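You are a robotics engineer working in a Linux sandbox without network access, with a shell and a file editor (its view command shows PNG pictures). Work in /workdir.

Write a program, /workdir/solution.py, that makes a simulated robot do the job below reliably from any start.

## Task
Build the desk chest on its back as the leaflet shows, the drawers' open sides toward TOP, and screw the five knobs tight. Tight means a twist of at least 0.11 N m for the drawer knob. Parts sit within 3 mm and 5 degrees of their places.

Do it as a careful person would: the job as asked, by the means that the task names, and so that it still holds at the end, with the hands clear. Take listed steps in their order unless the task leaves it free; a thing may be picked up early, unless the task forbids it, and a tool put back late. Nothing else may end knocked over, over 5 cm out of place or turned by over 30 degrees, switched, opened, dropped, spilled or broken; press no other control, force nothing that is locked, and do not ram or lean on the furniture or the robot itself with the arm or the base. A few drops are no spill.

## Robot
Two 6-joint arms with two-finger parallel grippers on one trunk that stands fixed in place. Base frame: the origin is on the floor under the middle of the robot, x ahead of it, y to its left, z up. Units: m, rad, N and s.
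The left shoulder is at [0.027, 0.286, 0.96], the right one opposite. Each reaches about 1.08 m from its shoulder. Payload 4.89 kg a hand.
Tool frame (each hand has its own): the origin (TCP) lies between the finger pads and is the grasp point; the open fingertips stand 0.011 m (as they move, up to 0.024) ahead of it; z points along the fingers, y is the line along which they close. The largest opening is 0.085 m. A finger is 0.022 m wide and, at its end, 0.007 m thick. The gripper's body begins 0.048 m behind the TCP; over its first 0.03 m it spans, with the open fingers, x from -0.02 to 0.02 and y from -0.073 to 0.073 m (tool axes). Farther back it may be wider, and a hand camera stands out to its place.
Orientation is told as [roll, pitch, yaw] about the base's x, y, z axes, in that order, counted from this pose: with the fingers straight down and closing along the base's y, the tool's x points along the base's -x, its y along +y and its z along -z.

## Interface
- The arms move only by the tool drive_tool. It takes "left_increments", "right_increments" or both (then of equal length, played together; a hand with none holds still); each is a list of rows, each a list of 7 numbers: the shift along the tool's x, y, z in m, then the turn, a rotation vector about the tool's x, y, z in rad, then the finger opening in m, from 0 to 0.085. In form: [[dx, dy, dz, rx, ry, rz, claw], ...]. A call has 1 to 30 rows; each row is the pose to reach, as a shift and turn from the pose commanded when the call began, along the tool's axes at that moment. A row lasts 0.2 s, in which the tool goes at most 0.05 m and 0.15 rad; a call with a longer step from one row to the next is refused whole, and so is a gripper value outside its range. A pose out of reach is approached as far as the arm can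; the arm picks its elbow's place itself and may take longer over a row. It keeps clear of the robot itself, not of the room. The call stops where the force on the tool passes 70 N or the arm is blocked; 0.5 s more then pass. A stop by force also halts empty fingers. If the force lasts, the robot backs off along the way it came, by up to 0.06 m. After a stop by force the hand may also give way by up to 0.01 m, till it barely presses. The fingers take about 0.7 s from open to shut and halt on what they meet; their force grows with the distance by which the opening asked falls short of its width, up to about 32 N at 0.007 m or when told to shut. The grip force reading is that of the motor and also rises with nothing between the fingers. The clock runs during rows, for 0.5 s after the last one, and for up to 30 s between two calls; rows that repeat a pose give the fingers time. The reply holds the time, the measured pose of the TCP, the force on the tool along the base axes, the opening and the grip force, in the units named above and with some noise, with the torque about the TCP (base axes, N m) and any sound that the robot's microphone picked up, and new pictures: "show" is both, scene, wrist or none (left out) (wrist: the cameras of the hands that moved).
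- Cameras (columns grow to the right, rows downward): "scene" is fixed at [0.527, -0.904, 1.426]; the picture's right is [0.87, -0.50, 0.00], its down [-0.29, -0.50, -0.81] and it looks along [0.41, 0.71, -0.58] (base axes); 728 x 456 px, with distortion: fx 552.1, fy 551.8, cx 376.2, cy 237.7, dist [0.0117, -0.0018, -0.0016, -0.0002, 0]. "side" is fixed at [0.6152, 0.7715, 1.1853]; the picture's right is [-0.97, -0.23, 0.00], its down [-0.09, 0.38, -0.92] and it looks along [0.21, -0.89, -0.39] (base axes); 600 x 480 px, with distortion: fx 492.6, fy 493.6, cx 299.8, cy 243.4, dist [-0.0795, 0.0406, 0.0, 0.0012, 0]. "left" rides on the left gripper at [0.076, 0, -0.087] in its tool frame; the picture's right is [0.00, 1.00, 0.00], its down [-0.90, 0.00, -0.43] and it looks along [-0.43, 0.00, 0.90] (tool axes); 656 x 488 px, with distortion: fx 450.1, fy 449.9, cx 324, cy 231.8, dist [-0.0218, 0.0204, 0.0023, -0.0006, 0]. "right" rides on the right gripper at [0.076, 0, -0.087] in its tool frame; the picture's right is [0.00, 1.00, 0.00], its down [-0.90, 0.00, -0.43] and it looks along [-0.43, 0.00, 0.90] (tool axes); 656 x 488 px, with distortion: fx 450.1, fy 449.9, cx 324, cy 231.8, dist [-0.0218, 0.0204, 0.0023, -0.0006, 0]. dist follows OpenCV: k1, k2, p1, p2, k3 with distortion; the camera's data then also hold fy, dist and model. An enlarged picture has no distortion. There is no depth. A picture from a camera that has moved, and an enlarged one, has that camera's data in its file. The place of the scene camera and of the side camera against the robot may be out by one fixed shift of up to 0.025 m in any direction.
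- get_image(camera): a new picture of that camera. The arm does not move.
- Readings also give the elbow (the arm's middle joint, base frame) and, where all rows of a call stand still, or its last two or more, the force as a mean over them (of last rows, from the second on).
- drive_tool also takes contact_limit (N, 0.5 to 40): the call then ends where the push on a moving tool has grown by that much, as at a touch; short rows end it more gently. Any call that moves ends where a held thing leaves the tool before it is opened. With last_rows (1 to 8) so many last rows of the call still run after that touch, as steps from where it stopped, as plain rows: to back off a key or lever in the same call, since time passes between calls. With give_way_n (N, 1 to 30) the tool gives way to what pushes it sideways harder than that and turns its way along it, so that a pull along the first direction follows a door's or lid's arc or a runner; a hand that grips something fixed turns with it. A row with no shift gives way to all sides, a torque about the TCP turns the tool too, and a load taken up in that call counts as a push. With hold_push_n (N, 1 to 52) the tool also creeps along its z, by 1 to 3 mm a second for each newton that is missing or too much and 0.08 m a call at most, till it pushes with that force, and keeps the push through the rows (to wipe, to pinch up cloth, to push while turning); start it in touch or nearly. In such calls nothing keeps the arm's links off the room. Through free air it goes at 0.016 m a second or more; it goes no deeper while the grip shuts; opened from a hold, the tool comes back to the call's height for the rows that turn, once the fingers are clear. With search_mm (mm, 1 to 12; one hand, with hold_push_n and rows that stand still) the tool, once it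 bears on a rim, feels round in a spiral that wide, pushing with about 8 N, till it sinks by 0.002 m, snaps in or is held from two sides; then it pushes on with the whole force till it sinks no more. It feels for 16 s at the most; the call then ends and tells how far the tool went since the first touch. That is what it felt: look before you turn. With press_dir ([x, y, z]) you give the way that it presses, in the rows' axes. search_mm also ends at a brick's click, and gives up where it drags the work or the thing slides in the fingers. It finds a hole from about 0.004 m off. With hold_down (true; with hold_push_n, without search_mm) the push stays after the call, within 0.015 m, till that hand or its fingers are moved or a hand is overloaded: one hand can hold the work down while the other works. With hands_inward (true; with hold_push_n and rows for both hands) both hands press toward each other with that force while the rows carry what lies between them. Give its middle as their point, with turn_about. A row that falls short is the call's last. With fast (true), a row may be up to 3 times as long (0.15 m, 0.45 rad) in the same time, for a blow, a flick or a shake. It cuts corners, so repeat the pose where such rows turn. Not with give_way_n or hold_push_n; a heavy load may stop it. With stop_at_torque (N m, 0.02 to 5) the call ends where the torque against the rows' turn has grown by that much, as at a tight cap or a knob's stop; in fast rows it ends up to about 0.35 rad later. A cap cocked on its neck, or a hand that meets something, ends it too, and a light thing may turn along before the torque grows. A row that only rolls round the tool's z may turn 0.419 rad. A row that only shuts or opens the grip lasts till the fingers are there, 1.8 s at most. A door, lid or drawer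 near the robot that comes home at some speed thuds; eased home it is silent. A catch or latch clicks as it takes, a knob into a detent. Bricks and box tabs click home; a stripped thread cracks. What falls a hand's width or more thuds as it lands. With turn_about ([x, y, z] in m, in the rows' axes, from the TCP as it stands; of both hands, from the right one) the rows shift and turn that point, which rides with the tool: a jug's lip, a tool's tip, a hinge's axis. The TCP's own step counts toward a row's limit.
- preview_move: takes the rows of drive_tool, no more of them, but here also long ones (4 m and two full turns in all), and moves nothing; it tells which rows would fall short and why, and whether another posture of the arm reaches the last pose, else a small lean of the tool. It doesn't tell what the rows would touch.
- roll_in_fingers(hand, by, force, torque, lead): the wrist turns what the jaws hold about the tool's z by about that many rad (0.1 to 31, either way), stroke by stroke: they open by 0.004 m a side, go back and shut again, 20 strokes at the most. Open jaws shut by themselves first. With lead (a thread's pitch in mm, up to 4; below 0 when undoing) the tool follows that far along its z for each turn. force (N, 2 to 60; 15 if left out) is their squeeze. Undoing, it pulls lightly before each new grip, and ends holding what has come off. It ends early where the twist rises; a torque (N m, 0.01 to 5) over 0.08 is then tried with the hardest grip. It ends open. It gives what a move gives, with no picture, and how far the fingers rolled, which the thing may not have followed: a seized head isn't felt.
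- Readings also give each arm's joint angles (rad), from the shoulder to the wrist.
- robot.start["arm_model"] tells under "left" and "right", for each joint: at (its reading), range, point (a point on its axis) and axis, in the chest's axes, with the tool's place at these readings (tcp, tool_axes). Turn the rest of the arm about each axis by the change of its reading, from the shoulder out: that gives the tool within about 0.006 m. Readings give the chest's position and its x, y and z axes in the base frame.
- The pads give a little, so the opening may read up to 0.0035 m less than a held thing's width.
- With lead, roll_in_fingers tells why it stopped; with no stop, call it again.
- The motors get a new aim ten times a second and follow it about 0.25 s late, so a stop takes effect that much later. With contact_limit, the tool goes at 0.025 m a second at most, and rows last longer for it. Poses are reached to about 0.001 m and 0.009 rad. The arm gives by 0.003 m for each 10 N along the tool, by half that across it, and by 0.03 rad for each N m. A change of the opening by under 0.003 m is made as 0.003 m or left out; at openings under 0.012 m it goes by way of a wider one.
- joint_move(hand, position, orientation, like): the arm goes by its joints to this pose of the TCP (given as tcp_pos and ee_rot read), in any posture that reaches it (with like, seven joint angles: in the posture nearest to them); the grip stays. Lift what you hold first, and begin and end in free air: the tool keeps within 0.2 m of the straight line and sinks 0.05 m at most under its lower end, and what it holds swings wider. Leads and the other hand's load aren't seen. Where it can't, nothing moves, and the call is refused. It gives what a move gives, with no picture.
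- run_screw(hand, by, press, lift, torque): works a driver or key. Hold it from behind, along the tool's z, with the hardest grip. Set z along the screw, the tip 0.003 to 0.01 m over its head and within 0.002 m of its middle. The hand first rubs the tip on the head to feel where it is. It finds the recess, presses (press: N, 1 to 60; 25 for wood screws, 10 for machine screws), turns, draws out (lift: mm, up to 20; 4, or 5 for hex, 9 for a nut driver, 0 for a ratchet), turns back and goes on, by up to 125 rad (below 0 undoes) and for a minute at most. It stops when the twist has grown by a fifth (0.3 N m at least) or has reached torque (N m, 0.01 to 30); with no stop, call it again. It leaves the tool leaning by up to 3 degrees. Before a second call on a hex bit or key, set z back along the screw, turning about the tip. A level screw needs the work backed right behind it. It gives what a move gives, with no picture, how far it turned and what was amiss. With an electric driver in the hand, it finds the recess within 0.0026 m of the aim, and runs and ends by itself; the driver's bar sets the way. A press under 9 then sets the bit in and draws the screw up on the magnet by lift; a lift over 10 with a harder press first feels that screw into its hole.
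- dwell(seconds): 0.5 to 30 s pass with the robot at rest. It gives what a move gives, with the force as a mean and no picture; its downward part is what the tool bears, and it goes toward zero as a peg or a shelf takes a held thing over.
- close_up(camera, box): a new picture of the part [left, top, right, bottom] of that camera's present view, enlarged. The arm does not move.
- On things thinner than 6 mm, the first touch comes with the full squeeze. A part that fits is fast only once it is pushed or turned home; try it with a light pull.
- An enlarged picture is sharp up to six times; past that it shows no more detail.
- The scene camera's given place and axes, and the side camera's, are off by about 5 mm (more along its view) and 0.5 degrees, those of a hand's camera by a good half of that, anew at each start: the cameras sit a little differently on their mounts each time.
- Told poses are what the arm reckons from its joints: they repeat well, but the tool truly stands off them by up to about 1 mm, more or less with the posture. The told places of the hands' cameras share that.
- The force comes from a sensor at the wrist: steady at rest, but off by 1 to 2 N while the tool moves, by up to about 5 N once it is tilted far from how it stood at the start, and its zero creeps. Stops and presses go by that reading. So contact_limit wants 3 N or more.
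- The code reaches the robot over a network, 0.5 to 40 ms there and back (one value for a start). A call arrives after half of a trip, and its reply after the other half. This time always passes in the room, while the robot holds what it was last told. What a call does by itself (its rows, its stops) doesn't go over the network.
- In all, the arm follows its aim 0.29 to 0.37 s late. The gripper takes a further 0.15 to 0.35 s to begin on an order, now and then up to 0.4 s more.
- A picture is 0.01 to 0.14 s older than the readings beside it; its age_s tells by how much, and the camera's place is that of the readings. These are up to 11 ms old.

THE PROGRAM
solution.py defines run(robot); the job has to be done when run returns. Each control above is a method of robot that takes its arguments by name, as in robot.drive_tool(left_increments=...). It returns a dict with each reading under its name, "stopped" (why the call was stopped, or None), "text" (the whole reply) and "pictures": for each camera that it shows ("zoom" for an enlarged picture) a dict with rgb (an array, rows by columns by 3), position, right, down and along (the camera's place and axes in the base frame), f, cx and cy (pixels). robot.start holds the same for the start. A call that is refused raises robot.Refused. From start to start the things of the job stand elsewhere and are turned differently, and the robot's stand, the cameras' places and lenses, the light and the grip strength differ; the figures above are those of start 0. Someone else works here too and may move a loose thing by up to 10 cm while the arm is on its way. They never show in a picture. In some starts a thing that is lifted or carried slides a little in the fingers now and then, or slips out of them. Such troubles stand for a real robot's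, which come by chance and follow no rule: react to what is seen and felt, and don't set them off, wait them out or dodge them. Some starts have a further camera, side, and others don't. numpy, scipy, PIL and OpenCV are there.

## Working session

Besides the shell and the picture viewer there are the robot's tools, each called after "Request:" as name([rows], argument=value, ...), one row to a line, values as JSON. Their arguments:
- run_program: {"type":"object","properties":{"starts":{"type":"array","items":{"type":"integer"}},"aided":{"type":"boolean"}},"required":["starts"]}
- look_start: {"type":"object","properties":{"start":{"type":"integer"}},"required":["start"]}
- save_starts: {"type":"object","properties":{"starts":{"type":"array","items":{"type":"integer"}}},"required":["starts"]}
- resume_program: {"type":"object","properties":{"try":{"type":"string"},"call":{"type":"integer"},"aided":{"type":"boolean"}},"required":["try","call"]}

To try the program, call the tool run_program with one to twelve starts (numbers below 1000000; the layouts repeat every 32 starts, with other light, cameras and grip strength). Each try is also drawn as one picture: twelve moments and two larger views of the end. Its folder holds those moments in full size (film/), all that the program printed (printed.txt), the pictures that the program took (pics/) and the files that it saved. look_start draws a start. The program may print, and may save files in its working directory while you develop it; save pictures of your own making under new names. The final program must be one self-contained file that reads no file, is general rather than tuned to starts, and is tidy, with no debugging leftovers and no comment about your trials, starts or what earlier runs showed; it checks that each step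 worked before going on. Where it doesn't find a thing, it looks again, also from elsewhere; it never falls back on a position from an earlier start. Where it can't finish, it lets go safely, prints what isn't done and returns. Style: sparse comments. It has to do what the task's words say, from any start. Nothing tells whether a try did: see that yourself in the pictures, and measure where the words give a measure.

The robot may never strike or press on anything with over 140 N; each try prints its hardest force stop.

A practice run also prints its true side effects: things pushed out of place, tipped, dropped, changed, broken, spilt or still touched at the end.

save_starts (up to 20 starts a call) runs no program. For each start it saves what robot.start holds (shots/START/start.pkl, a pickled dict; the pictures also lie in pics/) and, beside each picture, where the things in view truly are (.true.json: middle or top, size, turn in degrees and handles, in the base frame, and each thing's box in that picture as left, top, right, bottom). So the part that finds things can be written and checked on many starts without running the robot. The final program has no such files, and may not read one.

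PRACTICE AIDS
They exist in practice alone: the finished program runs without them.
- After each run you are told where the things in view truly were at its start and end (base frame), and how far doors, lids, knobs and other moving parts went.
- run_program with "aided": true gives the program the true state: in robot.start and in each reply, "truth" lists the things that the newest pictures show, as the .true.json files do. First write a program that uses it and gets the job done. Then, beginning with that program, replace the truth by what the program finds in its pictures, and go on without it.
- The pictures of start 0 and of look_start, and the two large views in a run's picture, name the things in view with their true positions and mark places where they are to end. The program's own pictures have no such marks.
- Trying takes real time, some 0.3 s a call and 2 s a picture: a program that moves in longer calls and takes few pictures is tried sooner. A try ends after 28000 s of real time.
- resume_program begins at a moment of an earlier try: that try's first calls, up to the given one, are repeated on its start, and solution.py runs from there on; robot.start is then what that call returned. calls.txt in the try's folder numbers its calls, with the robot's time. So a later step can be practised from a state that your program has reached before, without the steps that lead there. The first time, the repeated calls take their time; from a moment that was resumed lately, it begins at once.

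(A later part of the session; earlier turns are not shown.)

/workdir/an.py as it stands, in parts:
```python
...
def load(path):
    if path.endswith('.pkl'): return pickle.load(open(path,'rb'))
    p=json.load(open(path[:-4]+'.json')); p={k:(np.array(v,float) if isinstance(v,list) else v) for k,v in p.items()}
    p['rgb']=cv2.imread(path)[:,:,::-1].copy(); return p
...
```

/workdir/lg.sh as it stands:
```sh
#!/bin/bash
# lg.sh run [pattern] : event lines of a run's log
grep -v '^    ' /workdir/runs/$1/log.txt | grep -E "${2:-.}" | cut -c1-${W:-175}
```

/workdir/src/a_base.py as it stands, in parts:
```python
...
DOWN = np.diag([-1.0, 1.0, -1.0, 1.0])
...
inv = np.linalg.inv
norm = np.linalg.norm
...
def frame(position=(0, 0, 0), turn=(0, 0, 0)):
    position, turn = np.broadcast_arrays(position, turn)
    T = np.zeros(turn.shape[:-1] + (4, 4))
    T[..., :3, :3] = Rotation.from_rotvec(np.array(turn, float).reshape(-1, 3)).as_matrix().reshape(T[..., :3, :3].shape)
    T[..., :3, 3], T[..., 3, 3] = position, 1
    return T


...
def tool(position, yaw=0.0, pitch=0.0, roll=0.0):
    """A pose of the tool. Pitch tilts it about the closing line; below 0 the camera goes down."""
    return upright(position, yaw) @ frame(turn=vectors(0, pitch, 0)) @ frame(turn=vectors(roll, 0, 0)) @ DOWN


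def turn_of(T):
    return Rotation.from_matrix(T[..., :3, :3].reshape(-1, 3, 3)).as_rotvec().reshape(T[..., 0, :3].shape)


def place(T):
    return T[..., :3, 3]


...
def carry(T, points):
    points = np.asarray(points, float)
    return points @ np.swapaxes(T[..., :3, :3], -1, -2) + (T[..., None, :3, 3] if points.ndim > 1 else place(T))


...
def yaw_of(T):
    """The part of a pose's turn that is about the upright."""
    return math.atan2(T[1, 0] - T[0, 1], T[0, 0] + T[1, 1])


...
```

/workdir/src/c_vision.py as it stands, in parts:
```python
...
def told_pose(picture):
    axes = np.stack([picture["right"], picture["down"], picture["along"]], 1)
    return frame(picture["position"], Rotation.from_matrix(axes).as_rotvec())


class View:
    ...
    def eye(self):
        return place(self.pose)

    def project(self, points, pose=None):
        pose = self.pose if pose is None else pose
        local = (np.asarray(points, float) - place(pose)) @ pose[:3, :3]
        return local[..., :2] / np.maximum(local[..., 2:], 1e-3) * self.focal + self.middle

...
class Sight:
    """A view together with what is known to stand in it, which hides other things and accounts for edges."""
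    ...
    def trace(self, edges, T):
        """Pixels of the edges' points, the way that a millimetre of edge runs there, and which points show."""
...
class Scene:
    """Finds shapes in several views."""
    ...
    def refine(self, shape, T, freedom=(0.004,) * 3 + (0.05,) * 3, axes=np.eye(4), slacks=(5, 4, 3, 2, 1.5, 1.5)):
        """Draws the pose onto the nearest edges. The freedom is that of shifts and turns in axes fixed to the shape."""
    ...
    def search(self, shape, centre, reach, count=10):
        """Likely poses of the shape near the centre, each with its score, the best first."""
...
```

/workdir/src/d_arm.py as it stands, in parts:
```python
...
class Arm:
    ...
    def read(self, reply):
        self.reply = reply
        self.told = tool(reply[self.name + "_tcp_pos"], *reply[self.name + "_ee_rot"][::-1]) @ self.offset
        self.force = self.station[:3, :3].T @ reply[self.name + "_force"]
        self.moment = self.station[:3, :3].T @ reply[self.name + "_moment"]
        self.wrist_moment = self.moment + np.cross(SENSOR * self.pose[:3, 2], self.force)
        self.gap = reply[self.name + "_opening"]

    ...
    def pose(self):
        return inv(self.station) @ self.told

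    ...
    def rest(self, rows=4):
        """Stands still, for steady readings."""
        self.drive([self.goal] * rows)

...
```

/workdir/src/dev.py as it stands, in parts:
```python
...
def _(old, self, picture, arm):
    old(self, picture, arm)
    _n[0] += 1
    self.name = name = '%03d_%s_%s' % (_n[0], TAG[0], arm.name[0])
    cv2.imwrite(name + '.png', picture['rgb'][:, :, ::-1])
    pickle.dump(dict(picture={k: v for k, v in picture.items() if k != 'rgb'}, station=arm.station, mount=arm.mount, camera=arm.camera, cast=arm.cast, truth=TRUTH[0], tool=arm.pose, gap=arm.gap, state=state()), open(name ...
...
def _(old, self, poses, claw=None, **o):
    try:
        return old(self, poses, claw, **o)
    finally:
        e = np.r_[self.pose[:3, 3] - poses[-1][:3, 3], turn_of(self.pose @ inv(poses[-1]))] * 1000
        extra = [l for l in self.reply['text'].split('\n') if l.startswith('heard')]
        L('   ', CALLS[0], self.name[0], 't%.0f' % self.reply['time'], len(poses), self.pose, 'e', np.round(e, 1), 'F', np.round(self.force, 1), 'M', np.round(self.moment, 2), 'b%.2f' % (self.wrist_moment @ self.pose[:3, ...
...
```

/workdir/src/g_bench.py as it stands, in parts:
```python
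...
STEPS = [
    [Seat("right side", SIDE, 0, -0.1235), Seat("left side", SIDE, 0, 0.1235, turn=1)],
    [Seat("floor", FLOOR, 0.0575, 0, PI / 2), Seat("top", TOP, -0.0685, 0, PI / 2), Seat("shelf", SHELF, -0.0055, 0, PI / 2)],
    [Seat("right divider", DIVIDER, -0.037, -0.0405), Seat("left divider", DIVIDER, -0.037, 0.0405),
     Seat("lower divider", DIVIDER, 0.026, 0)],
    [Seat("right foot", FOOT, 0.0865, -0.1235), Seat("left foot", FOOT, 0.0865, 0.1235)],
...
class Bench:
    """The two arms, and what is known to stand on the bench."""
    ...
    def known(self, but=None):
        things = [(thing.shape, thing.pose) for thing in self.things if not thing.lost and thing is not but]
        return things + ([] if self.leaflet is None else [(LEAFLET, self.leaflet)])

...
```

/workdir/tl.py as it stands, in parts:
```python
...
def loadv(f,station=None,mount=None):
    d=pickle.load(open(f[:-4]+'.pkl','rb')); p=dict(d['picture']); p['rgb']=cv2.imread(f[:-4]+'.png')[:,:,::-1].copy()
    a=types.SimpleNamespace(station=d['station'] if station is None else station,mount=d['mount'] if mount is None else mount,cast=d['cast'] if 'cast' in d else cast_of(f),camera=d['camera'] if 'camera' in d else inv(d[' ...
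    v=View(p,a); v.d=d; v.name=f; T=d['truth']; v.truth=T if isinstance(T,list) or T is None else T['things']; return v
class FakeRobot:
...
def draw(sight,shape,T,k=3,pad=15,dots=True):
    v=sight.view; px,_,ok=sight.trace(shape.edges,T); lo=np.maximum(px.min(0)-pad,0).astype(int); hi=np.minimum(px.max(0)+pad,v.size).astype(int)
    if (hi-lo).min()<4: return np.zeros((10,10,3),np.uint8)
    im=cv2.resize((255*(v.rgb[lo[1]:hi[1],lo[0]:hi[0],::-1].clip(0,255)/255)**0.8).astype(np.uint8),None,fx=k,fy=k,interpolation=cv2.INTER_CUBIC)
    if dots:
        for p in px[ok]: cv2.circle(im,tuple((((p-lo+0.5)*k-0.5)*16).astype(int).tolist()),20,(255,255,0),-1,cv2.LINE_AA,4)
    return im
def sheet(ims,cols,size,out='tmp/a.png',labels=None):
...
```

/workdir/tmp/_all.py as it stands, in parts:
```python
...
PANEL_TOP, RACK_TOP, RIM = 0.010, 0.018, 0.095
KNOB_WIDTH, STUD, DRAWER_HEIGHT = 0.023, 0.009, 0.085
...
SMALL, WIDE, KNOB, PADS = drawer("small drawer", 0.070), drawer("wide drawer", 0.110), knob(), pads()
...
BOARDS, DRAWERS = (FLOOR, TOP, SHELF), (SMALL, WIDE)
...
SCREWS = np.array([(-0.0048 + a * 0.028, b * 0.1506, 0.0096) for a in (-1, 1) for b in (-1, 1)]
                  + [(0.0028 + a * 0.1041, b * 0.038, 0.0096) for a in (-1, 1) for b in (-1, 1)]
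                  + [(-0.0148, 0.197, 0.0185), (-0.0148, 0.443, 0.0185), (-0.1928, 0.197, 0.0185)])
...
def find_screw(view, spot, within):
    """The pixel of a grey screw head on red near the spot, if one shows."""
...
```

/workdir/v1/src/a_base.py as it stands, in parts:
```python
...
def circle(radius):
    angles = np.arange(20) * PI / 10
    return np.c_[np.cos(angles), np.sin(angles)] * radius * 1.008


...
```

Request:
run_program(starts=[0,1,6,9], aided=true)

```text
start 0: the program ran to its end; ended at 2286 s after 1098 calls; force stops 0; side effects: none; picture: runs/035_start0/film.png
truly, at the start (base frame, m): chest side middle [0.79, 0.32, 0.789], turned 90.0 degrees; chest side middle [0.789, 0.265, 0.789], turned -90.0 degrees; chest top middle [0.96, 0.22, 0.787], turned -90.0 degrees; chest shelf middle [1.01, 0.22, 0.787], turned -90.0 degrees; chest floor middle [0.91, 0.22, 0.787], turned -90.0 degrees; drawer divider middle [0.835, 0.21, 0.786], turned -90.0 degrees; drawer divider middle [0.835, 0.158, 0.786], turned -90.0 degrees; drawer divider middle [0.835, 0.106, 0.786], turned -90.0 degrees; chest foot middle [0.74, 0.195, 0.787], turned -90.0 degrees; chest foot middle [0.74, 0.125, 0.787], turned -90.0 degrees; small drawer middle [1.075, -0.25, 0.787], turned -55.0 degrees; small drawer middle [0.794, -0.46, 0.787], turned 157.0 degrees; small drawer middle [0.903, -0.335, 0.787], turned -67.0 degrees; wide drawer middle [1.073, -0.386, 0.787], turned -89.0 degrees; wide drawer middle [0.961, -0.44, 0.787], turned -156.0 degrees; drawer knob middle [0.785, -0.311, 0.751], turned 155.0 degrees
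truly, at the end (base frame, m): chest side middle [0.901, 0.024, 0.79], turned 89.0 degrees; chest side middle [0.899, -0.224, 0.79], turned -90.0 degrees; chest top middle [0.832, -0.099, 0.792], turned -90.0 degrees; chest shelf middle [0.896, -0.1, 0.792], turned -90.0 degrees; chest floor middle [0.959, -0.1, 0.792], turned -91.0 degrees; drawer divider middle [0.927, -0.1, 0.792], turned -91.0 degrees; drawer divider middle [0.865, -0.059, 0.792], turned -91.0 degrees; drawer divider middle [0.864, -0.139, 0.792], turned -91.0 degrees; chest foot middle [0.988, 0.023, 0.792], turned -88.0 degrees; chest foot middle [0.986, -0.224, 0.792], turned -91.0 degrees; small drawer middle [0.865, -0.018, 0.797], turned -91.0 degrees; small drawer middle [0.863, -0.181, 0.797], turned -92.0 degrees; small drawer middle [0.864, -0.099, 0.797], turned -91.0 degrees; wide drawer middle [0.927, -0.161, 0.797], turned -91.0 degrees; wide drawer middle [0.928, -0.04, 0.797], turned -91.0 degrees; drawer knob middle [0.865, -0.018, 0.847], turned -91.0 degrees
Trouble: the right arm has no way to [-0.034 -0.098  0.154]
Trouble: a knob does not find its stud
The chest is built and its knobs are tight.

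start 1: the program ran to its end; ended at 3521 s after 1845 calls; force stops 0; side effects: wc knob2 is still touched; picture: runs/035_start1/film.png
truly, at the start (base frame, m): chest side middle [0.739, 0.32, 0.789], turned 90.0 degrees; chest side middle [0.739, 0.265, 0.789], turned -90.0 degrees; chest top middle [0.91, 0.22, 0.787], turned -90.0 degrees; chest shelf middle [0.96, 0.22, 0.787], turned -90.0 degrees; chest floor middle [0.86, 0.22, 0.787], turned -90.0 degrees; drawer divider middle [0.785, 0.21, 0.786], turned -90.0 degrees; drawer divider middle [0.785, 0.158, 0.786], turned -90.0 degrees; drawer divider middle [0.785, 0.106, 0.786], turned -90.0 degrees; chest foot middle [0.69, 0.195, 0.787], turned -90.0 degrees; chest foot middle [0.69, 0.125, 0.787], turned -90.0 degrees; small drawer middle [0.693, -0.07, 0.787], turned 165.0 degrees; small drawer middle [0.651, -0.451, 0.787], turned -63.0 degrees; small drawer middle [0.858, -0.515, 0.787], turned 99.0 degrees; wide drawer middle [0.92, -0.416, 0.787], turned 11.0 degrees; wide drawer middle [1.019, -0.565, 0.787], turned 165.0 degrees; drawer knob middle [0.71, -0.202, 0.751], turned -125.0 degrees
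truly, at the end (base frame, m): chest side middle [0.85, 0.025, 0.79], turned 90.0 degrees; chest side middle [0.85, -0.223, 0.79], turned -90.0 degrees; chest top middle [0.782, -0.098, 0.792], turned -90.0 degrees; chest shelf middle [0.846, -0.099, 0.792], turned -90.0 degrees; chest floor middle [0.909, -0.099, 0.792], turned -90.0 degrees; drawer divider middle [0.878, -0.099, 0.792], turned -89.0 degrees; drawer divider middle [0.814, -0.058, 0.792], turned -90.0 degrees; drawer divider middle [0.814, -0.139, 0.792], turned -90.0 degrees; chest foot middle [0.937, 0.025, 0.792], turned -90.0 degrees; chest foot middle [0.937, -0.223, 0.792], turned -90.0 degrees; small drawer middle [0.814, -0.018, 0.797], turned -91.0 degrees; small drawer middle [0.815, -0.098, 0.797], turned -90.0 degrees; small drawer middle [0.814, -0.18, 0.797], turned -90.0 degrees; wide drawer middle [0.877, -0.16, 0.797], turned -90.0 degrees; wide drawer middle [0.877, -0.038, 0.797], turned -90.0 degrees; drawer knob middle [0.877, -0.038, 0.847], turned -22.0 degrees
Trouble: the drawer 2 does not go in
Trouble: a knob does not find its stud
Trouble: a knob does not find its stud
Trouble: a knob does not find its stud
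Trouble: a knob does not find its stud
Trouble: a knob does not find its stud
Trouble: a knob does not find its stud
Trouble: a knob does not find its stud
CRASH RuntimeError('too many troubles')

start 6: the program ran to its end; ended at 2674 s after 1370 calls; force stops 0; side effects: none; picture: runs/035_start6/film.png
truly, at the start (base frame, m): chest side middle [0.74, 0.42, 0.789], turned 90.0 degrees; chest side middle [0.739, 0.365, 0.789], turned -90.0 degrees; chest top middle [0.91, 0.32, 0.787], turned -90.0 degrees; chest shelf middle [0.96, 0.32, 0.787], turned -90.0 degrees; chest floor middle [0.86, 0.32, 0.787], turned -90.0 degrees; drawer divider middle [0.785, 0.31, 0.786], turned -90.0 degrees; drawer divider middle [0.785, 0.258, 0.786], turned -90.0 degrees; drawer divider middle [0.785, 0.206, 0.786], turned -90.0 degrees; chest foot middle [0.69, 0.295, 0.787], turned -90.0 degrees; chest foot middle [0.69, 0.225, 0.787], turned -90.0 degrees; small drawer middle [0.678, -0.018, 0.787], turned -74.0 degrees; small drawer middle [0.926, -0.513, 0.787], turned -70.0 degrees; small drawer middle [0.785, -0.491, 0.787], turned -45.0 degrees; wide drawer middle [0.731, -0.238, 0.787], turned -24.0 degrees; wide drawer middle [0.926, -0.304, 0.787], turned 125.0 degrees; drawer knob middle [0.827, -0.231, 0.751], turned -13.0 degrees
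truly, at the end (base frame, m): chest side middle [0.849, 0.123, 0.79], turned 90.0 degrees; chest side middle [0.848, -0.124, 0.79], turned -90.0 degrees; chest top middle [0.781, 0.0, 0.792], turned -90.0 degrees; chest shelf middle [0.845, 0.0, 0.792], turned -90.0 degrees; chest floor middle [0.907, 0.0, 0.792], turned -90.0 degrees; drawer divider middle [0.876, 0.0, 0.792], turned -90.0 degrees; drawer divider middle [0.813, 0.041, 0.792], turned -90.0 degrees; drawer divider middle [0.813, -0.04, 0.792], turned -91.0 degrees; chest foot middle [0.936, 0.123, 0.792], turned -90.0 degrees; chest foot middle [0.935, -0.124, 0.792], turned -90.0 degrees; small drawer middle [0.813, 0.081, 0.797], turned -91.0 degrees; small drawer middle [0.812, -0.081, 0.797], turned -91.0 degrees; small drawer middle [0.813, 0.0, 0.797], turned -91.0 degrees; wide drawer middle [0.876, 0.061, 0.797], turned -90.0 degrees; wide drawer middle [0.875, -0.061, 0.797], turned -90.0 degrees; drawer knob middle [0.813, 0.081, 0.847], turned 92.0 degrees
Trouble: a knob slipped out of the fingers
Trouble: a knob slipped out of the fingers
Trouble: a knob slipped out of the fingers
The chest is built and its knobs are tight.

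start 9: the program ran to its end; ended at 1975 s after 940 calls; force stops 0; side effects: none; picture: runs/035_start9/film.png
truly, at the start (base frame, m): chest side middle [0.74, 0.47, 0.789], turned 90.0 degrees; chest side middle [0.739, 0.415, 0.789], turned -90.0 degrees; chest top middle [0.91, 0.37, 0.787], turned -90.0 degrees; chest shelf middle [0.96, 0.37, 0.787], turned -90.0 degrees; chest floor middle [0.86, 0.37, 0.787], turned -90.0 degrees; drawer divider middle [0.785, 0.36, 0.786], turned -90.0 degrees; drawer divider middle [0.785, 0.308, 0.786], turned -90.0 degrees; drawer divider middle [0.785, 0.256, 0.786], turned -90.0 degrees; chest foot middle [0.69, 0.345, 0.787], turned -90.0 degrees; chest foot middle [0.69, 0.275, 0.787], turned -90.0 degrees; small drawer middle [0.696, -0.26, 0.787], turned 66.0 degrees; small drawer middle [0.801, -0.199, 0.787], turned 155.0 degrees; small drawer middle [0.809, -0.475, 0.787], turned -118.0 degrees; wide drawer middle [1.065, -0.126, 0.787], turned 96.0 degrees; wide drawer middle [0.993, -0.331, 0.787], turned 157.0 degrees; drawer knob middle [0.719, -0.356, 0.751], turned 122.0 degrees
truly, at the end (base frame, m): chest side middle [0.85, 0.173, 0.79], turned 90.0 degrees; chest side middle [0.848, -0.074, 0.79], turned -90.0 degrees; chest top middle [0.782, 0.05, 0.792], turned -90.0 degrees; chest shelf middle [0.845, 0.049, 0.792], turned -90.0 degrees; chest floor middle [0.908, 0.049, 0.792], turned -91.0 degrees; drawer divider middle [0.877, 0.049, 0.792], turned -90.0 degrees; drawer divider middle [0.813, 0.09, 0.792], turned -91.0 degrees; drawer divider middle [0.813, 0.009, 0.792], turned -91.0 degrees; chest foot middle [0.937, 0.173, 0.792], turned -90.0 degrees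; chest foot middle [0.935, -0.075, 0.792], turned -90.0 degrees; small drawer middle [0.813, 0.05, 0.797], turned -91.0 degrees; small drawer middle [0.814, 0.13, 0.797], turned -91.0 degrees; small drawer middle [0.813, -0.031, 0.797], turned -92.0 degrees; wide drawer middle [0.876, -0.012, 0.797], turned -91.0 degrees; wide drawer middle [0.877, 0.11, 0.797], turned -91.0 degrees; drawer knob middle [0.813, -0.031, 0.847], turned -49.0 degrees
Trouble: a wide drawer is no longer where it was
solution.py:2060: RuntimeWarning: invalid value encountered in arccos
  def desc(g): return '%s w%.0f tip%s tilt%.2f' % (g.arm.name[0], g.width * 1000, np.round(carry(g.hold, (0, 0, fingertip(g.width))) * 1000).astype(int), np.arccos(-g.tool[2, 2]))
The chest is built and its knobs are tight.
```

```bash
cd /workdir
for s in 0 1 6 9; do echo == $s; W=120 ./lg.sh 035_start$s "PLAN knob|screw|TROUBLE|home.*knob|regard" | sed -n '/PLAN knob/,$p' | sed 's/truth.*//; s/T\[[^]]*\]\[[^]]*\]//' | head -$([ $s = 1 ] && echo 26 || echo 0); ./lg.sh 035_start$s "screw|enter failed|PRESS" | cut -c1-22 | sort | uniq -c | tr '\n' ';'; echo;  done
```

```text
== 0
      1  enter failed;      1  screw True 126s -2.41;      1  screw True 127s -2.32;      1  screw True 152s -1.03;      1  screw True 154s -0.91;      1  screw True 167s -0.48;
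== 1
PLAN knob   0.70 r w23 tip[ 1  0 -2] tilt0.10 -> knob 1
 regard 251 True s0.59/0.59 d[-0.9  0.   0.3][ 0 10  0]  
TROUBLE a knob does not find its stud
 regard 254 True s0.57/0.57 d[-0.4  0.1  0. ][0 2 0]  
PLAN knob   0.70 r w23 tip[ 1  0 -2] tilt0.10 -> knob 1
 regard 268 True s0.57/0.57 d[-0.3  0.  -0.2][ 0 13  0]  
TROUBLE a knob does not find its stud
 regard 271 True s0.55/0.55 d[-0.   0.1 -0.2][0 7 0]  
PLAN knob   0.74 r w23 tip[ 1  0 -2] tilt0.10 -> knob 1
 regard 285 True s0.53/0.58 d[-2.   0.   1.6][ 0 33  0]  
 screw True 149s -1.065 1.785
 check 288_home_r knob seated s0.63 vis0.59 d[0.8 0.  0.5][-2  3  0] 
PLAN knob   0.44 r w23 tip[ 0  0 -2] tilt0.00 -> knob 2
 regard 295 True s0.53/0.54 d[ 0.7 -0.  -1. ][  0 -14   0]  
TROUBLE a knob does not find its stud
 regard 298 True s0.56/0.57 d[-1.7  0.   1.7][0 7 0]  
PLAN knob   0.46 r w23 tip[ 0  0 -2] tilt0.00 -> knob 2
 regard 312 True s0.53/0.55 d[ 0.9 -0.  -1.2][  0 -14   0]  
TROUBLE a knob does not find its stud
 regard 315 True s0.57/0.57 d[-0.1 -0.1 -1.9][ 0 38  0]  
PLAN knob   0.48 r w23 tip[ 0  0 -2] tilt0.00 -> knob 2
 regard 329 True s0.53/0.53 d[-0.2 -0.  -0.4][0 5 0]  
TROUBLE a knob does not find its stud
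 regard 332 True s0.53/0.54 d[-1.7  0.   1.9][0 8 0]  
PLAN knob   0.49 r w23 tip[ 1  0 -2] tilt0.10 -> knob 2
 regard 346 True s0.51/0.53 d[ 0.3 -0.1 -0.6][  0 -13   0]  
     33  enter failed;      1  screw True 123s -2.39;      1  screw True 127s -2.21;      1  screw True 149s -1.06;
== 6
     13  enter failed;      1  screw True 126s -3.11;      1  screw True 127s -2.28;      1  screw True 140s -2.18;      1  screw True 143s -2.27;      1  screw True 184s -0.76;
== 9
      2  enter failed;      1  screw True 120s -2.14;      1  screw True 120s -3.06;      1  screw True 121s -2.22;      1  screw True 123s -3.07;      1  screw True 151s -0.73;
```

```bash
cd /workdir && awk '/PLAN knob/{c++} c==1' runs/035_start1/log.txt | sed -n '/regard 251/,/TROUBLE/p' | sed 's/\]\[[^]]*\] e/] e/; s/ g 0.*//' | awk 'NR<=8 || /^ +[0-9]+ r t[0-9]+ 1[01] /' | cut -c1-150; ./lg.sh 035_start1 stud | head -12 | tr '\n' ' '
```

```text
 regard 251 True s0.59/0.59 d[-0.9  0.   0.3][ 0 10  0]  truth[-3  0  0] y-28.0 t0
    887 r t1750 3 T[0.0263 0.0414 0.1338] e [ 0.2 -0.  -0.4 -0.7  1.4 -1.3] F [-0.3  1.1 -0.9] M [-0.2  -0.09  0.02] b0.06
    888 r t1752 8 T[0.0262 0.0415 0.1278] e [ 0.1  0.1  8.6 -0.7  1.4 -1.3] F [-0.6  0.5  0.8] M [-0.08 -0.14 -0.01] b0.01
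    889 r t1753 6 T[0.026  0.0584 0.1443] e [-0.1 -0.  -0.5 -0.7  1.4 -1.3] F [-0.5  0.2 -1.2] M [-0.05 -0.08 -0.01] b0.04
    891 r t1755 1 T[0.0265 0.0577 0.1404] e [ 0.2  0.1 -0.4 -0.7  1.4 -1.3] F [-0.3  0.4 -1.2] M [-0.1  -0.04 -0.01] b0.06
    892 r t1758 11 T[0.0271 0.0576 0.1363] e [ 0.8 -0.   4.  -0.3 -0.5 -1.5] F [-1.9  0.1  5.5] M [-0.11 -0.08 -0.01] b-0.03
    893 r t1758 1 T[0.027  0.0577 0.1409] e [ 0.7  0.1 -0.9 -0.7  1.4 -1.3] F [-0.2  0.6 -1.4] M [-0.12 -0.04 -0.01] b0.06
    894 r t1759 1 T[0.027  0.0577 0.141 ] e [-0.5  0.1  0.2 -0.7  1.4 -1.3] F [-0.2  0.8 -1.1] M [-0.14 -0.04 -0.01] b0.04
    895 r t1762 11 T[0.0274 0.0573 0.1363] e [-0.1 -0.3  4.  -0.3 -0.5 -1.5] F [-1.4  0.3  6.3] M [-0.15 -0.06 -0.01] b-0.02
    898 r t1767 11 T[0.0252 0.0579 0.1362] e [ 0.1  0.3  3.9  1.1 -2.3 -1.7] F [-1.1  0.4  6.3] M [-0.09 -0.01  0.02] b-0.09
    902 r t1773 11 T[0.0262 0.0586 0.1363] e [-0.1 -0.2  4.  -1.3 -0.7 -1.5] F [-0.9  0.4  4.7] M [-0.13 -0.02  0.01] b-0.02
    905 r t1778 11 T[0.0265 0.0558 0.1362] e [ 0.2 -0.6  3.9 -1.3 -0.7 -1.5] F [-1.5  0.3  4.6] M [-0.1 -0.1 -0. ] b-0.04
    909 r t1783 11 T[0.0278 0.059  0.1361] e [ 0.3  0.2  3.8  5.6 -8.4  7.6] F [-2.  -0.1  6.5] M [-0.09 -0.14 -0.  ] b-0.03
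    913 r t1789 11 T[0.0257 0.056  0.1362] e [ 0.6 -0.4  3.9  0.1 -2.5 -1.7] F [-1.8 -0.   6.2] M [-0.1  -0.09  0.01] b-0.03
    916 r t1794 11 T[0.0273 0.0561 0.1362] e [-0.2 -0.3  3.9  1.1 -2.3 -1.7] F [-1.6 -0.   6.6] M [-0.08 -0.04 -0.  ] b-0.06
    919 r t1798 11 T[0.0249 0.0584 0.1361] e [-0.2 -0.4  3.8 -0.8 -2.7 -1.7] F [-1.1  0.3  6.2] M [-0.13  0.01  0.01] b-0.04
    923 r t1804 11 T[0.0289 0.0574 0.1361] e [ 0.2 -0.2  3.8  0.7 -0.3 -1.5] F [-0.3  0.4  5.2] M [-0.08 -0.01  0.01] b-0.06
    926 r t1809 11 T[0.0246 0.058  0.136 ] e [ 0.7  0.4  3.7 -1.3 -0.7 -1.5] F [-1.  -0.   4.4] M [-0.09 -0.03  0.01] b0.00
    929 r t1814 11 T[0.0271 0.0599 0.1359] e [ 0.8 -0.1  3.6 -1.3 -0.7 -1.5] F [-0.8  0.4  4.8] M [-0.16 -0.05  0.02] b0.02
    934 r t1820 11 T[0.0258 0.0553 0.1361] e [-0.5  0.1  3.8  1.3 -3.2 -2.8] F [-0.8  0.3  6.2] M [-0.14  0.04  0.01] b-0.03
 check 025_study_l side ok s0.61 vis0.46 d[ 0.7  0.6 -0.4][ 8  3 -3] truth[0 0 1] y-90.0 t0  check 034_study_l side ok s0.58 vis0.42 d[ 0.3 -0.3 -0.2][ 0 -6  4] truth[1 0 1] y90.0 t180  check 043_study_l floor ok s0.70 vis0.45 d[-0.1 -0.3  1.1][-17   6  -3] truth[1 0 0] y-90.0 t0  check 052_study_l top ok s0.65 vis0.41 d[-0.1 -1.   0.2][-24   3  -2] truth[0 0 1] y-90.0 t0  check 061_study_l shelf ok s0.68 vis0.48 d[-0.5 -0.3 -0.2][-1 -4  2] truth[1 0 2] y-90.0 t0  check 070_study_l divider ok s0.55 vis0.52 d[-0.6 -0.2 -0.2][-5  8 -3] truth[1 1 1] y-90.0 t0  check 079_study_l divider ok s0.47 vis0.52 d[-1.  -0.1 -0.5][ 0  9 -6] truth[2 0 1] y-90.0 t0  check 088_study_l divider ok s0.46 vis0.52 d[-0.8  0.1 -0.5][ 5  7 -7] truth[2 0 1] y-90.0 t0  check 097_study_l foot ok s0.67 vis0.58 d[-0.6  0.3 -0.4][  0   3 -18] truth[2 0 2] y-90.0 t0  check 106_study_l foot ok s0.71 vis0.58 d[-0.3  1.1  0.1][ 8  0 15] truth[2 0 1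] y-90.0 t0  check 115_study_l small drawer ok s0.65 vis0.39 d[-0.4  0.6  0.9][-9 -7 -4] truth[1 0 0] y165.0 t0  check 116_study_l small drawer ok s0.67 vis0.45 d[ 0.1 -0.4 -0.5][-2  2  5] truth[1 1 1] y165.0 t0 
```

```bash
cd /workdir && ./lg.sh 035_start1 "regard 2[5-8][0-9]|BEAR|^ stud|check 28" | tail -22 | cut -c1-130; W=300 ./lg.sh 035_start1 BEAR | cut -c150-; cat > tmp/c2.py <<'E'
exec(open('/workdir/tl.py').read())
ims=[]
for n in sys.argv[2:]:
    v=loadv(glob.glob(f'runs/{sys.argv[1]}/{n}_*.png')[0]); st=v.d['state']; k,ld=[(k,l) for k,l in enumerate(st['loads']) if l][0]
    S=st['arms'][k][0]; T=inv(S)@st['arms'][k][2]@inv(ld[1])
    if v.name[-5]=='lr'[k]: T=v.tool@inv(ld[1])
    v.fingers*=0
    ims.append(draw(Sight(v,[]),KNOB,T,4,40))
sheet(ims,3,(420,420))
E
python3 tmp/c2.py 035_start1 250 251 252
```

```text
 stud 2 [-0.5 -0.9]
 stud 2 [-0.1 -0.8]
 stud 2 [-1.  -0.4]
 stud 2 [-0.1 -0.4]
 stud 2 [-0.4 -0.6]
 regard 251 True s0.59/0.59 d[-0.9  0.   0.3][ 0 10  0]  truth[-3  0  0] y-28.0 t0
 regard 254 True s0.57/0.57 d[-0.4  0.1  0. ][0 2 0]  truth[0 3 0] y-130.0 t0
 stud 2 [ 0.5 -0.4]
 regard 268 True s0.57/0.57 d[-0.3  0.  -0.2][ 0 13  0]  truth[  24 -283 -122] y-130.0 t0
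 regard 271 True s0.55/0.55 d[-0.   0.1 -0.2][0 7 0]  truth[ 99   3 -27] y-130.0 t0
 check 280_study_r knob ok s0.66 vis0.60 d[ 0.4  0.  -0.7][   0    0 -138] truth[ 1  3 -1] y-130.0 t0
 stud 2 [ 1.  -0.1]
 regard 285 True s0.53/0.58 d[-2.   0.   1.6][ 0 33  0]  truth[-3 -1  1] y-23.0 t0
 check 288_home_r knob seated s0.63 vis0.59 d[0.8 0.  0.5][-2  3  0] truth[0 0 1] y-23.0 t0
 stud 2 [ 0.5 -0.3]
 stud 2 [1.1 0.3]
 stud 2 [1.5 0.6]
 stud 2 [1.5 0.5]
 stud 2 [2.  0.8]
 stud 2 [1.1 0.5]
 stud 2 [2.  1.1]
 stud 2 [0.9 0.2]
0 0 0]', 'd[ 0.2 -1.6 -0.3][0 0 0]']
```

View /workdir/tmp/a.png

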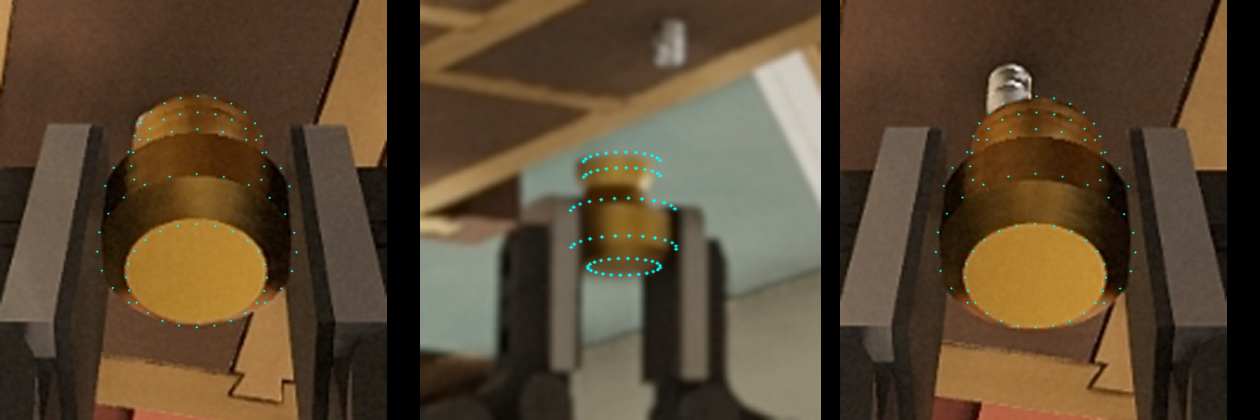

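```bash
cd /workdir && cat > tmp/c3.py <<'E'
exec(open('/workdir/tl.py').read())
seats=list(itertools.chain(*STEPS))
def bench_of(v):
    st=v.d['state']; b=Bench(FakeRobot()); b.leaflet=st['leaflet']
    for t,(p,l,s) in zip(b.things,st['things']): t.pose,t.lost,t.seat=p,l,None if s is None else seats[s]
    k,ld=[(k,l) for k,l in enumerate(st['loads']) if l][0]
    b.things[ld[0]].pose=v.tool@inv(ld[1])
    return b,b.things[ld[0]]
for run in sys.argv[1:]:
    txt=open(f'runs/{run}/log.txt').read()
    for part in txt.split('\nPLAN ')[1:]:
        m=re.search(r' regard (\d+)',part); head=part.split('\n')[0]
        if not m or '-> T' in head or 'side' in head: continue
        v=loadv(glob.glob(f'runs/{run}/{int(m.group(1))-1:03d}_*.png')[0]); b,th=bench_of(v)
        edges=np.concatenate([np.stack([carry(t.pose,t.shape.edges[:,0])]+[t.shape.edges[:,k]@t.pose[:3,:3].T for k in (1,2,3)],1) for t in b.things if t.seat and t.shape is not KNOB and t.shape not in DRAWERS])
        sh=types.SimpleNamespace(edges=edges); sc=Scene([v],b.known())
        T=sc.refine(sh,np.eye(4),(0.003,0.003,0,0,0,0.005),frame(place(th.pose)),(10,7,5,3,2))
        d=place(T@th.pose)-place(th.pose)
        print(run[-2:],v.name[-5],head.split('->')[1][:14].ljust(14),'yaw%5.2f'%yaw_of(v.tool@DOWN),'drift',(d[:2]*1000).round(1),'%3.0f'%(yaw_of(T)*1000),'n',sc.sights[0].trace(edges,T)[2].sum(),'fails',part.count('enter failed'),'NO' if 'TROUBLE' in part else '')
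E
python3 tmp/c3.py 035_start1 035_start6 | grep -v "knob [3-5]"
```

```text
t1 r  floor         yaw-1.57 drift [ 1.9 -0.4]   0 n 253 fails 0 
t1 l  top           yaw-1.57 drift [0.4 0.9]   1 n 292 fails 0 
t1 l  shelf         yaw 1.57 drift [-0.6 -0.1]   1 n 495 fails 0 
t1 r  right divider yaw 0.00 drift [-0.3  0.1]  -1 n 927 fails 0 
t1 l  left divider  yaw-0.01 drift [-0.5 -0.2]   3 n 920 fails 0 
t1 r  lower divider yaw-0.00 drift [0.9 0. ]   1 n 511 fails 0 
t1 r  right foot    yaw 0.00 drift [0.7 0.3]   2 n 181 fails 0 
t1 l  left foot     yaw 0.00 drift [ 0.9 -0.6]   1 n 109 fails 0 
t1 l  drawer 3      yaw-0.00 drift [0.9 0. ]  -0 n 430 fails 9 
t1 r  drawer 2      yaw 1.57 drift [ 0.5 -0.5]   3 n 301 fails 13 NO
t1 r  drawer 2      yaw 1.57 drift [ 0.1 -0.9]  -0 n 310 fails 9 
t1 r  drawer 4      yaw 0.00 drift [-0.2 -0.8]  -1 n 757 fails 0 
t1 r  drawer 5      yaw-0.00 drift [-0.3 -1.2]  -1 n 388 fails 1 
t1 r  drawer 1      yaw 1.56 drift [ 0.3 -0.9]   0 n 213 fails 1 
t1 r  knob 1        yaw 1.78 drift [-0.  -0.6]   1 n 415 fails 0 NO
t1 r  knob 1        yaw 1.78 drift [ 0.4 -0.8]  -1 n 397 fails 0 NO
t1 r  knob 1        yaw 1.79 drift [ 0.9 -0.6]  -1 n 380 fails 0 
t1 r  knob 2        yaw 3.01 drift [0.7 0.5]  -2 n 462 fails 0 NO
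t1 r  knob 2        yaw 3.00 drift [1.1 0.6]  -0 n 475 fails 0 NO
t1 r  knob 2        yaw 3.00 drift [1.  0.8]   0 n 470 fails 0 NO
t1 r  knob 2        yaw 3.00 drift [1.3 0.8]   1 n 455 fails 0 NO
t1 r  knob 2        yaw 3.01 drift [1.5 0.9]   2 n 460 fails 0 
t6 l  floor         yaw 1.57 drift [0.6 0.2]  -1 n 258 fails 3 
t6 l  top           yaw-1.57 drift [-0.3  0.5]   1 n 288 fails 0 
t6 l  shelf         yaw 1.57 drift [0.1 0.5]   0 n 409 fails 0 
t6 l  right divider yaw 0.00 drift [0.1 0.9]   1 n 912 fails 0 
t6 l  left divider  yaw-0.00 drift [0.  0.4]   0 n 902 fails 0 
t6 l  lower divider yaw 0.00 drift [-0.1  0.1]  -1 n 710 fails 0 
t6 r  right foot    yaw-0.01 drift [ 0.4 -0. ]   1 n 170 fails 0 
t6 l  left foot     yaw-0.00 drift [-0.5  0.9]  -0 n 163 fails 0 
t6 l  drawer 3      yaw 0.00 drift [-0.   0.4]  -1 n 503 fails 0 
t6 l  drawer 1      yaw-1.57 drift [0.3 0.4]  -1 n 231 fails 0 
t6 r  drawer 2      yaw-1.57 drift [ 0.1 -0.8]   1 n 258 fails 0 
t6 r  drawer 4      yaw-0.00 drift [ 0.2 -0.1]  -1 n 711 fails 0 
t6 r  drawer 5      yaw 0.00 drift [ 0.6 -0.3]  -3 n 409 fails 0 
t6 l  knob 1        yaw 2.28 drift [ 0.3 -0.4]  -1 n 504 fails 0 
t6 r  knob 2        yaw 3.11 drift [-0.5 -0.9]   0 n 393 fails 0 
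```

```bash
cd /workdir && cat > tmp/c4.py <<'E'
exec(open('/workdir/tmp/c3.py').read().split('for run in')[0])
ims=[]
for n,f in (('247',(0.026-.0004,0.061-.0006)),('248',(0.026-.0004,0.061-.0006)),('252',(0.026-.0004,0.061-.0006))):
    v=loadv(glob.glob(f'runs/035_start1/{n}_*.png')[0]); print(v.name, place(v.tool), v.eye)
    im=v.rgb[:,:,::-1].clip(0,255).astype(np.uint8).copy(); k=2; im=cv2.resize(im,None,fx=k,fy=k,interpolation=cv2.INTER_CUBIC)
    pts=[(*f,RIM),(*f,RIM+STUD)]+[(0.026+a*.025,0.061+b*.055,RIM) for a in(-1,1) for b in np.linspace(-1,1,23)]
    for p in v.project(pts): cv2.circle(im,tuple(((p+.5)*k-.5).astype(int).tolist()),2,(255,255,0),-1)
    c=(v.project(pts[0])*k).astype(int); im=cv2.copyMakeBorder(im,300,300,300,300,0); ims.append(im[c[1]+50:c[1]+550,c[0]+50:c[0]+550])
sheet(ims,3,(450,450))
E
python3 tmp/c4.py
```

```text
runs/035_start1/247_stud_r.png [0.0048 0.0625 0.2062] [-0.0724  0.0683  0.2898]
runs/035_start1/248_stud_r.png [0.0117 0.0435 0.2059] [-0.0349 -0.0181  0.2895]
runs/035_start1/252_seton_r.png [0.0234 0.058  0.1444] [ 0.0405 -0.0234  0.2222]
```

View /workdir/tmp/a.png

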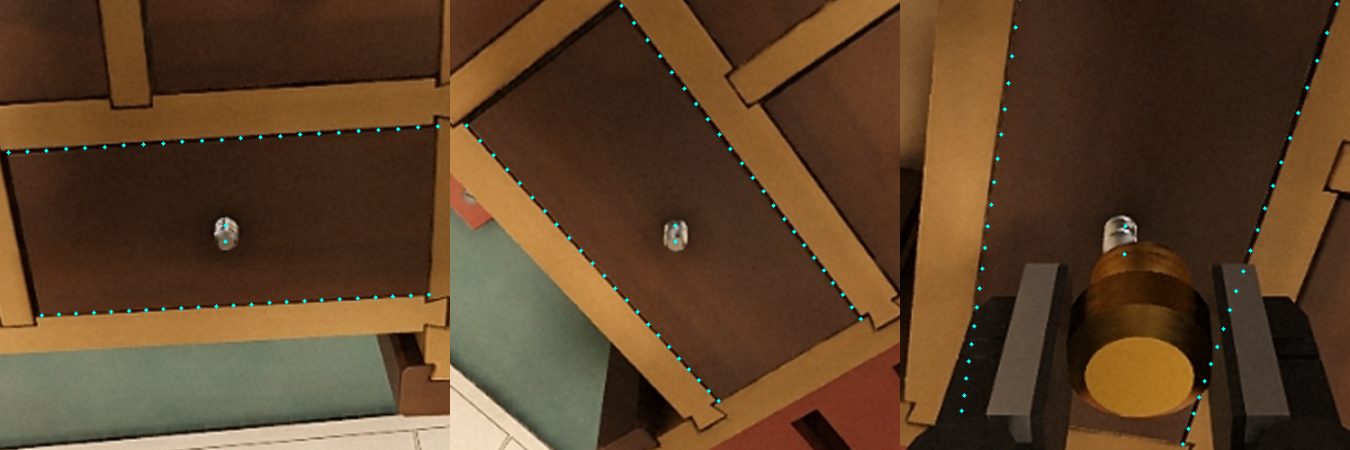

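```bash
cd /workdir && cat > tmp/c5.py <<'E'
exec(open('/workdir/tl.py').read())
for run in ('035_start1','035_start9'):
  for a in 'lr':
    rows=[]
    for f in sorted(glob.glob(f'runs/{run}/*_{a}.pkl'))[12:]:
        d=pickle.load(open(f,'rb')); p=d['picture']
        vt=inv(d['station'])@told_pose(p)@inv(d['camera']); D=inv(d['tool'])@vt
        rows.append((yaw_of(d['tool']@DOWN),*(place(D)*1000),*(turn_of(D)*1000),*((place(vt)-place(d['tool']))*1000)))
    rows=np.array(rows); rows=rows[np.argsort(rows[:,0])]
    print(run,a); print(rows[np.linspace(0,len(rows)-1,7).astype(int)].round(1))
E
python3 tmp/c5.py
```

```text
035_start1 l
[[-1.8 -1.7 -0.4  0.  -0.7 -2.3 -0.3 -0.9 -1.5  0.2]
 [-1.  -0.9 -0.5 -0.4  1.4 -1.3 -1.8 -0.3 -0.6  0.9]
 [-1.  -0.5 -1.  -0.8 -0.9 -1.8 -1.3 -0.9 -0.4  0.9]
 [-1.  -0.8 -0.9 -0.4  2.1  1.2 -1.2 -0.6 -0.8  0.8]
 [-1.  -0.9 -0.8 -0.3  0.4 -0.8 -0.4 -0.2 -1.1  0.5]
 [-0.  -0.2  0.3 -0.4 -0.4  0.9 -0.4  0.   0.3  0.4]
 [ 1.6 -1.1  1.4 -0.3 -3.4  1.3  0.5 -1.4  1.  -0.3]]
035_start1 r
[[-3.1 -2.5  2.5 -0.2 -3.4 -1.3 -0.9 -2.4 -2.6  0.2]
 [-0.3 -0.1  0.1 -0.3 -0.1 -1.6  0.2  0.1  0.1  0.3]
 [-0.   0.2  0.2  0.2 -1.2 -1.7 -0.  -0.2  0.2 -0.2]
 [ 0.6  0.4  1.  -0.1 -1.3 -0.4  1.5 -0.9  0.6  0. ]
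 [ 0.8 -0.4  1.5 -1.1  0.8 -0.2  0.3 -1.4  0.7  1.1]
 [ 1.6  0.3  2.2  0.4 -2.3 -0.6 -0.3 -2.2 -0.4 -0.3]
 [ 3.1 -1.9  2.  -0.2 -3.  -2.1  0.2 -2.  -1.9  0.2]]
035_start9 l
[[-1.6 -0.7  0.  -0.2  1.4  0.8 -0.6  0.  -0.7  0.2]
 [-0.9 -0.7 -0.1 -0.1 -0.6  0.6  0.5  0.3 -0.7  0.2]
 [-0.9 -0.2 -0.   0.5  0.5  1.8 -0.6  0.3 -0.4 -0.2]
 [-0.1  0.1 -0.6 -0.4 -0.9  0.9 -0.4 -0.2 -0.6  0.4]
 [ 0.   0.4 -0.1 -0.3 -1.  -0.3  0.6 -0.4 -0.1  0.2]
 [ 0.1  0.2 -0.3 -0.1 -0.6  0.2 -0.8 -0.2 -0.4  0.1]
 [ 2.3  0.2  0.8 -0.1  1.3 -1.6  0.  -0.5 -0.7  0.1]]
035_start9 r
[[-3.1  0.4  1.9 -0.   3.  -0.5  1.1  0.4 -1.9  0.1]
 [-0.4 -0.2  0.1  0.6  0.3  0.   1.8  0.5 -0.1 -0.5]
 [ 0.   0.1  0.1 -0.   0.3 -1.2  0.6 -0.1  0.1  0. ]
 [ 0.8  0.7  0.  -0.1  0.5 -1.7  1.5 -0.5 -0.5 -0.2]
 [ 1.   0.3  0.5  0.1 -0.9  1.6  2.5 -0.5  0.1 -0.3]
 [ 1.   0.7 -0.2 -0.4 -0.6  0.4  3.1 -0.3 -0.8 -0.2]
 [ 3.1  0.5  1.5  0.1  2.5  0.2  2.6  0.5 -1.5 -0.1]]
```

```bash
cd /workdir && cat > tmp/c6.py <<'E'
exec(open('/workdir/tl.py').read())
for run in ('035_start1','035_start9','035_start6','035_start0'):
  for k,a in enumerate('lr'):
    fs=sorted(glob.glob(f'runs/{run}/*_{a}.png')); cal=[f for f in fs if '_cal_' in f][1:]; rest=[f for f in fs if re.search('_(home|take|study|stud|seton|held)_',f)][::2]
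    last=pickle.load(open(rest[0][:-4]+'.pkl','rb')); S,M=last['station'],last['mount']; off=last['state']['arms'][k][6]; cam0=off@last['camera']
    obs=[]
    for f in cal+rest:
        v=loadv(f,S,M)
        if v.focal[0]>600: continue
        found=[(s,find_screw(v,s,0.003)) for s in SCREWS]; found=[p for p in found if p[1] is not None]
        o=v.d['state']['arms'][k][6]; tt=v.d['station']@v.d['tool']@inv(o)
        if found: obs.append((v.focal,v.middle,v.told,tt@cam0,np.array([p[0] for p in found]),np.array([p[1] for p in found]),f in cal,yaw_of(tt@DOWN)))
    out=[]
    for mode in (2,3):
        def res(p,obs):
            m,b=frame(p[:3],p[3:6]),inv(frame(p[6:9],p[9:])); r=[]
            for o in obs:
                l=carry(inv(b@o[mode]@m),o[4]); r.append(l[:,:2]/l[:,2:]*o[0]+o[1]-o[5])
            return np.concatenate(r)
        p0=np.r_[place(M),turn_of(M),place(S),turn_of(S)]; usual=np.r_[np.zeros(6),p0[6:9],0,0,p0[11]]; spread=np.array([0.004]*3+[0.006]*3+[0.03,0.03,0.01,0.002,0.002,0.05])
        c=[o for o in obs if o[6]]; r=[o for o in obs if not o[6]]; far=[o for o in r if abs(o[7])>1.4]
        fit=least_squares(lambda p:np.r_[res(p,c).ravel(),.5*(p-usual)/spread],p0,x_scale=.001,loss='soft_l1',f_scale=.5)
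        out.append('%s cal%.2f rest%.2f far%.2f m%s'%('cam' if mode==2 else 'tool',*[np.median(norm(res(fit.x,x),axis=1)) if x else 0 for x in (c,r,far)],(fit.x[:3]*1000).round(1)))
    print(run[-2:],a,len(obs),' | '.join(out))
E
python3 tmp/c6.py
```

```text
t1 l 36 cam cal0.29 rest0.78 far1.54 m[-1.2 -2.   5.4] | tool cal0.32 rest0.48 far0.52 m[-0.4 -0.5  5.2]
t1 r 80 cam cal0.28 rest0.43 far0.47 m[0.2 1.3 2.1] | tool cal0.31 rest0.47 far0.57 m[1.7 2.1 3. ]
t9 l 49 cam cal0.23 rest0.67 far0.66 m[-2.3  1.  -2.1] | tool cal0.20 rest0.55 far0.47 m[-1.3  1.1 -3.6]
t9 r 35 cam cal0.20 rest0.68 far0.66 m[ 0.9 -1.7 -1.3] | tool cal0.30 rest0.72 far0.82 m[ 1.7 -2.1 -1.4]
t6 l 49 cam cal0.27 rest0.68 far0.68 m[ 0.3 -0.  -1. ] | tool cal0.28 rest0.60 far1.02 m[ 0.3  1.2 -1.4]
t6 r 44 cam cal0.38 rest0.92 far0.81 m[ 0.8  1.9 -0.3] | tool cal0.35 rest0.66 far0.98 m[2.2 1.8 0.3]
t0 l 30 cam cal0.27 rest0.50 far0.71 m[ 1.2 -0.5 -5.4] | tool cal0.37 rest0.58 far1.63 m[ 1.6 -1.  -4.8]
t0 r 50 cam cal0.24 rest0.46 far0.86 m[ 0.7 -1.   0.3] | tool cal0.31 rest0.52 far0.96 m[ 1.2 -1.  -0.7]
```

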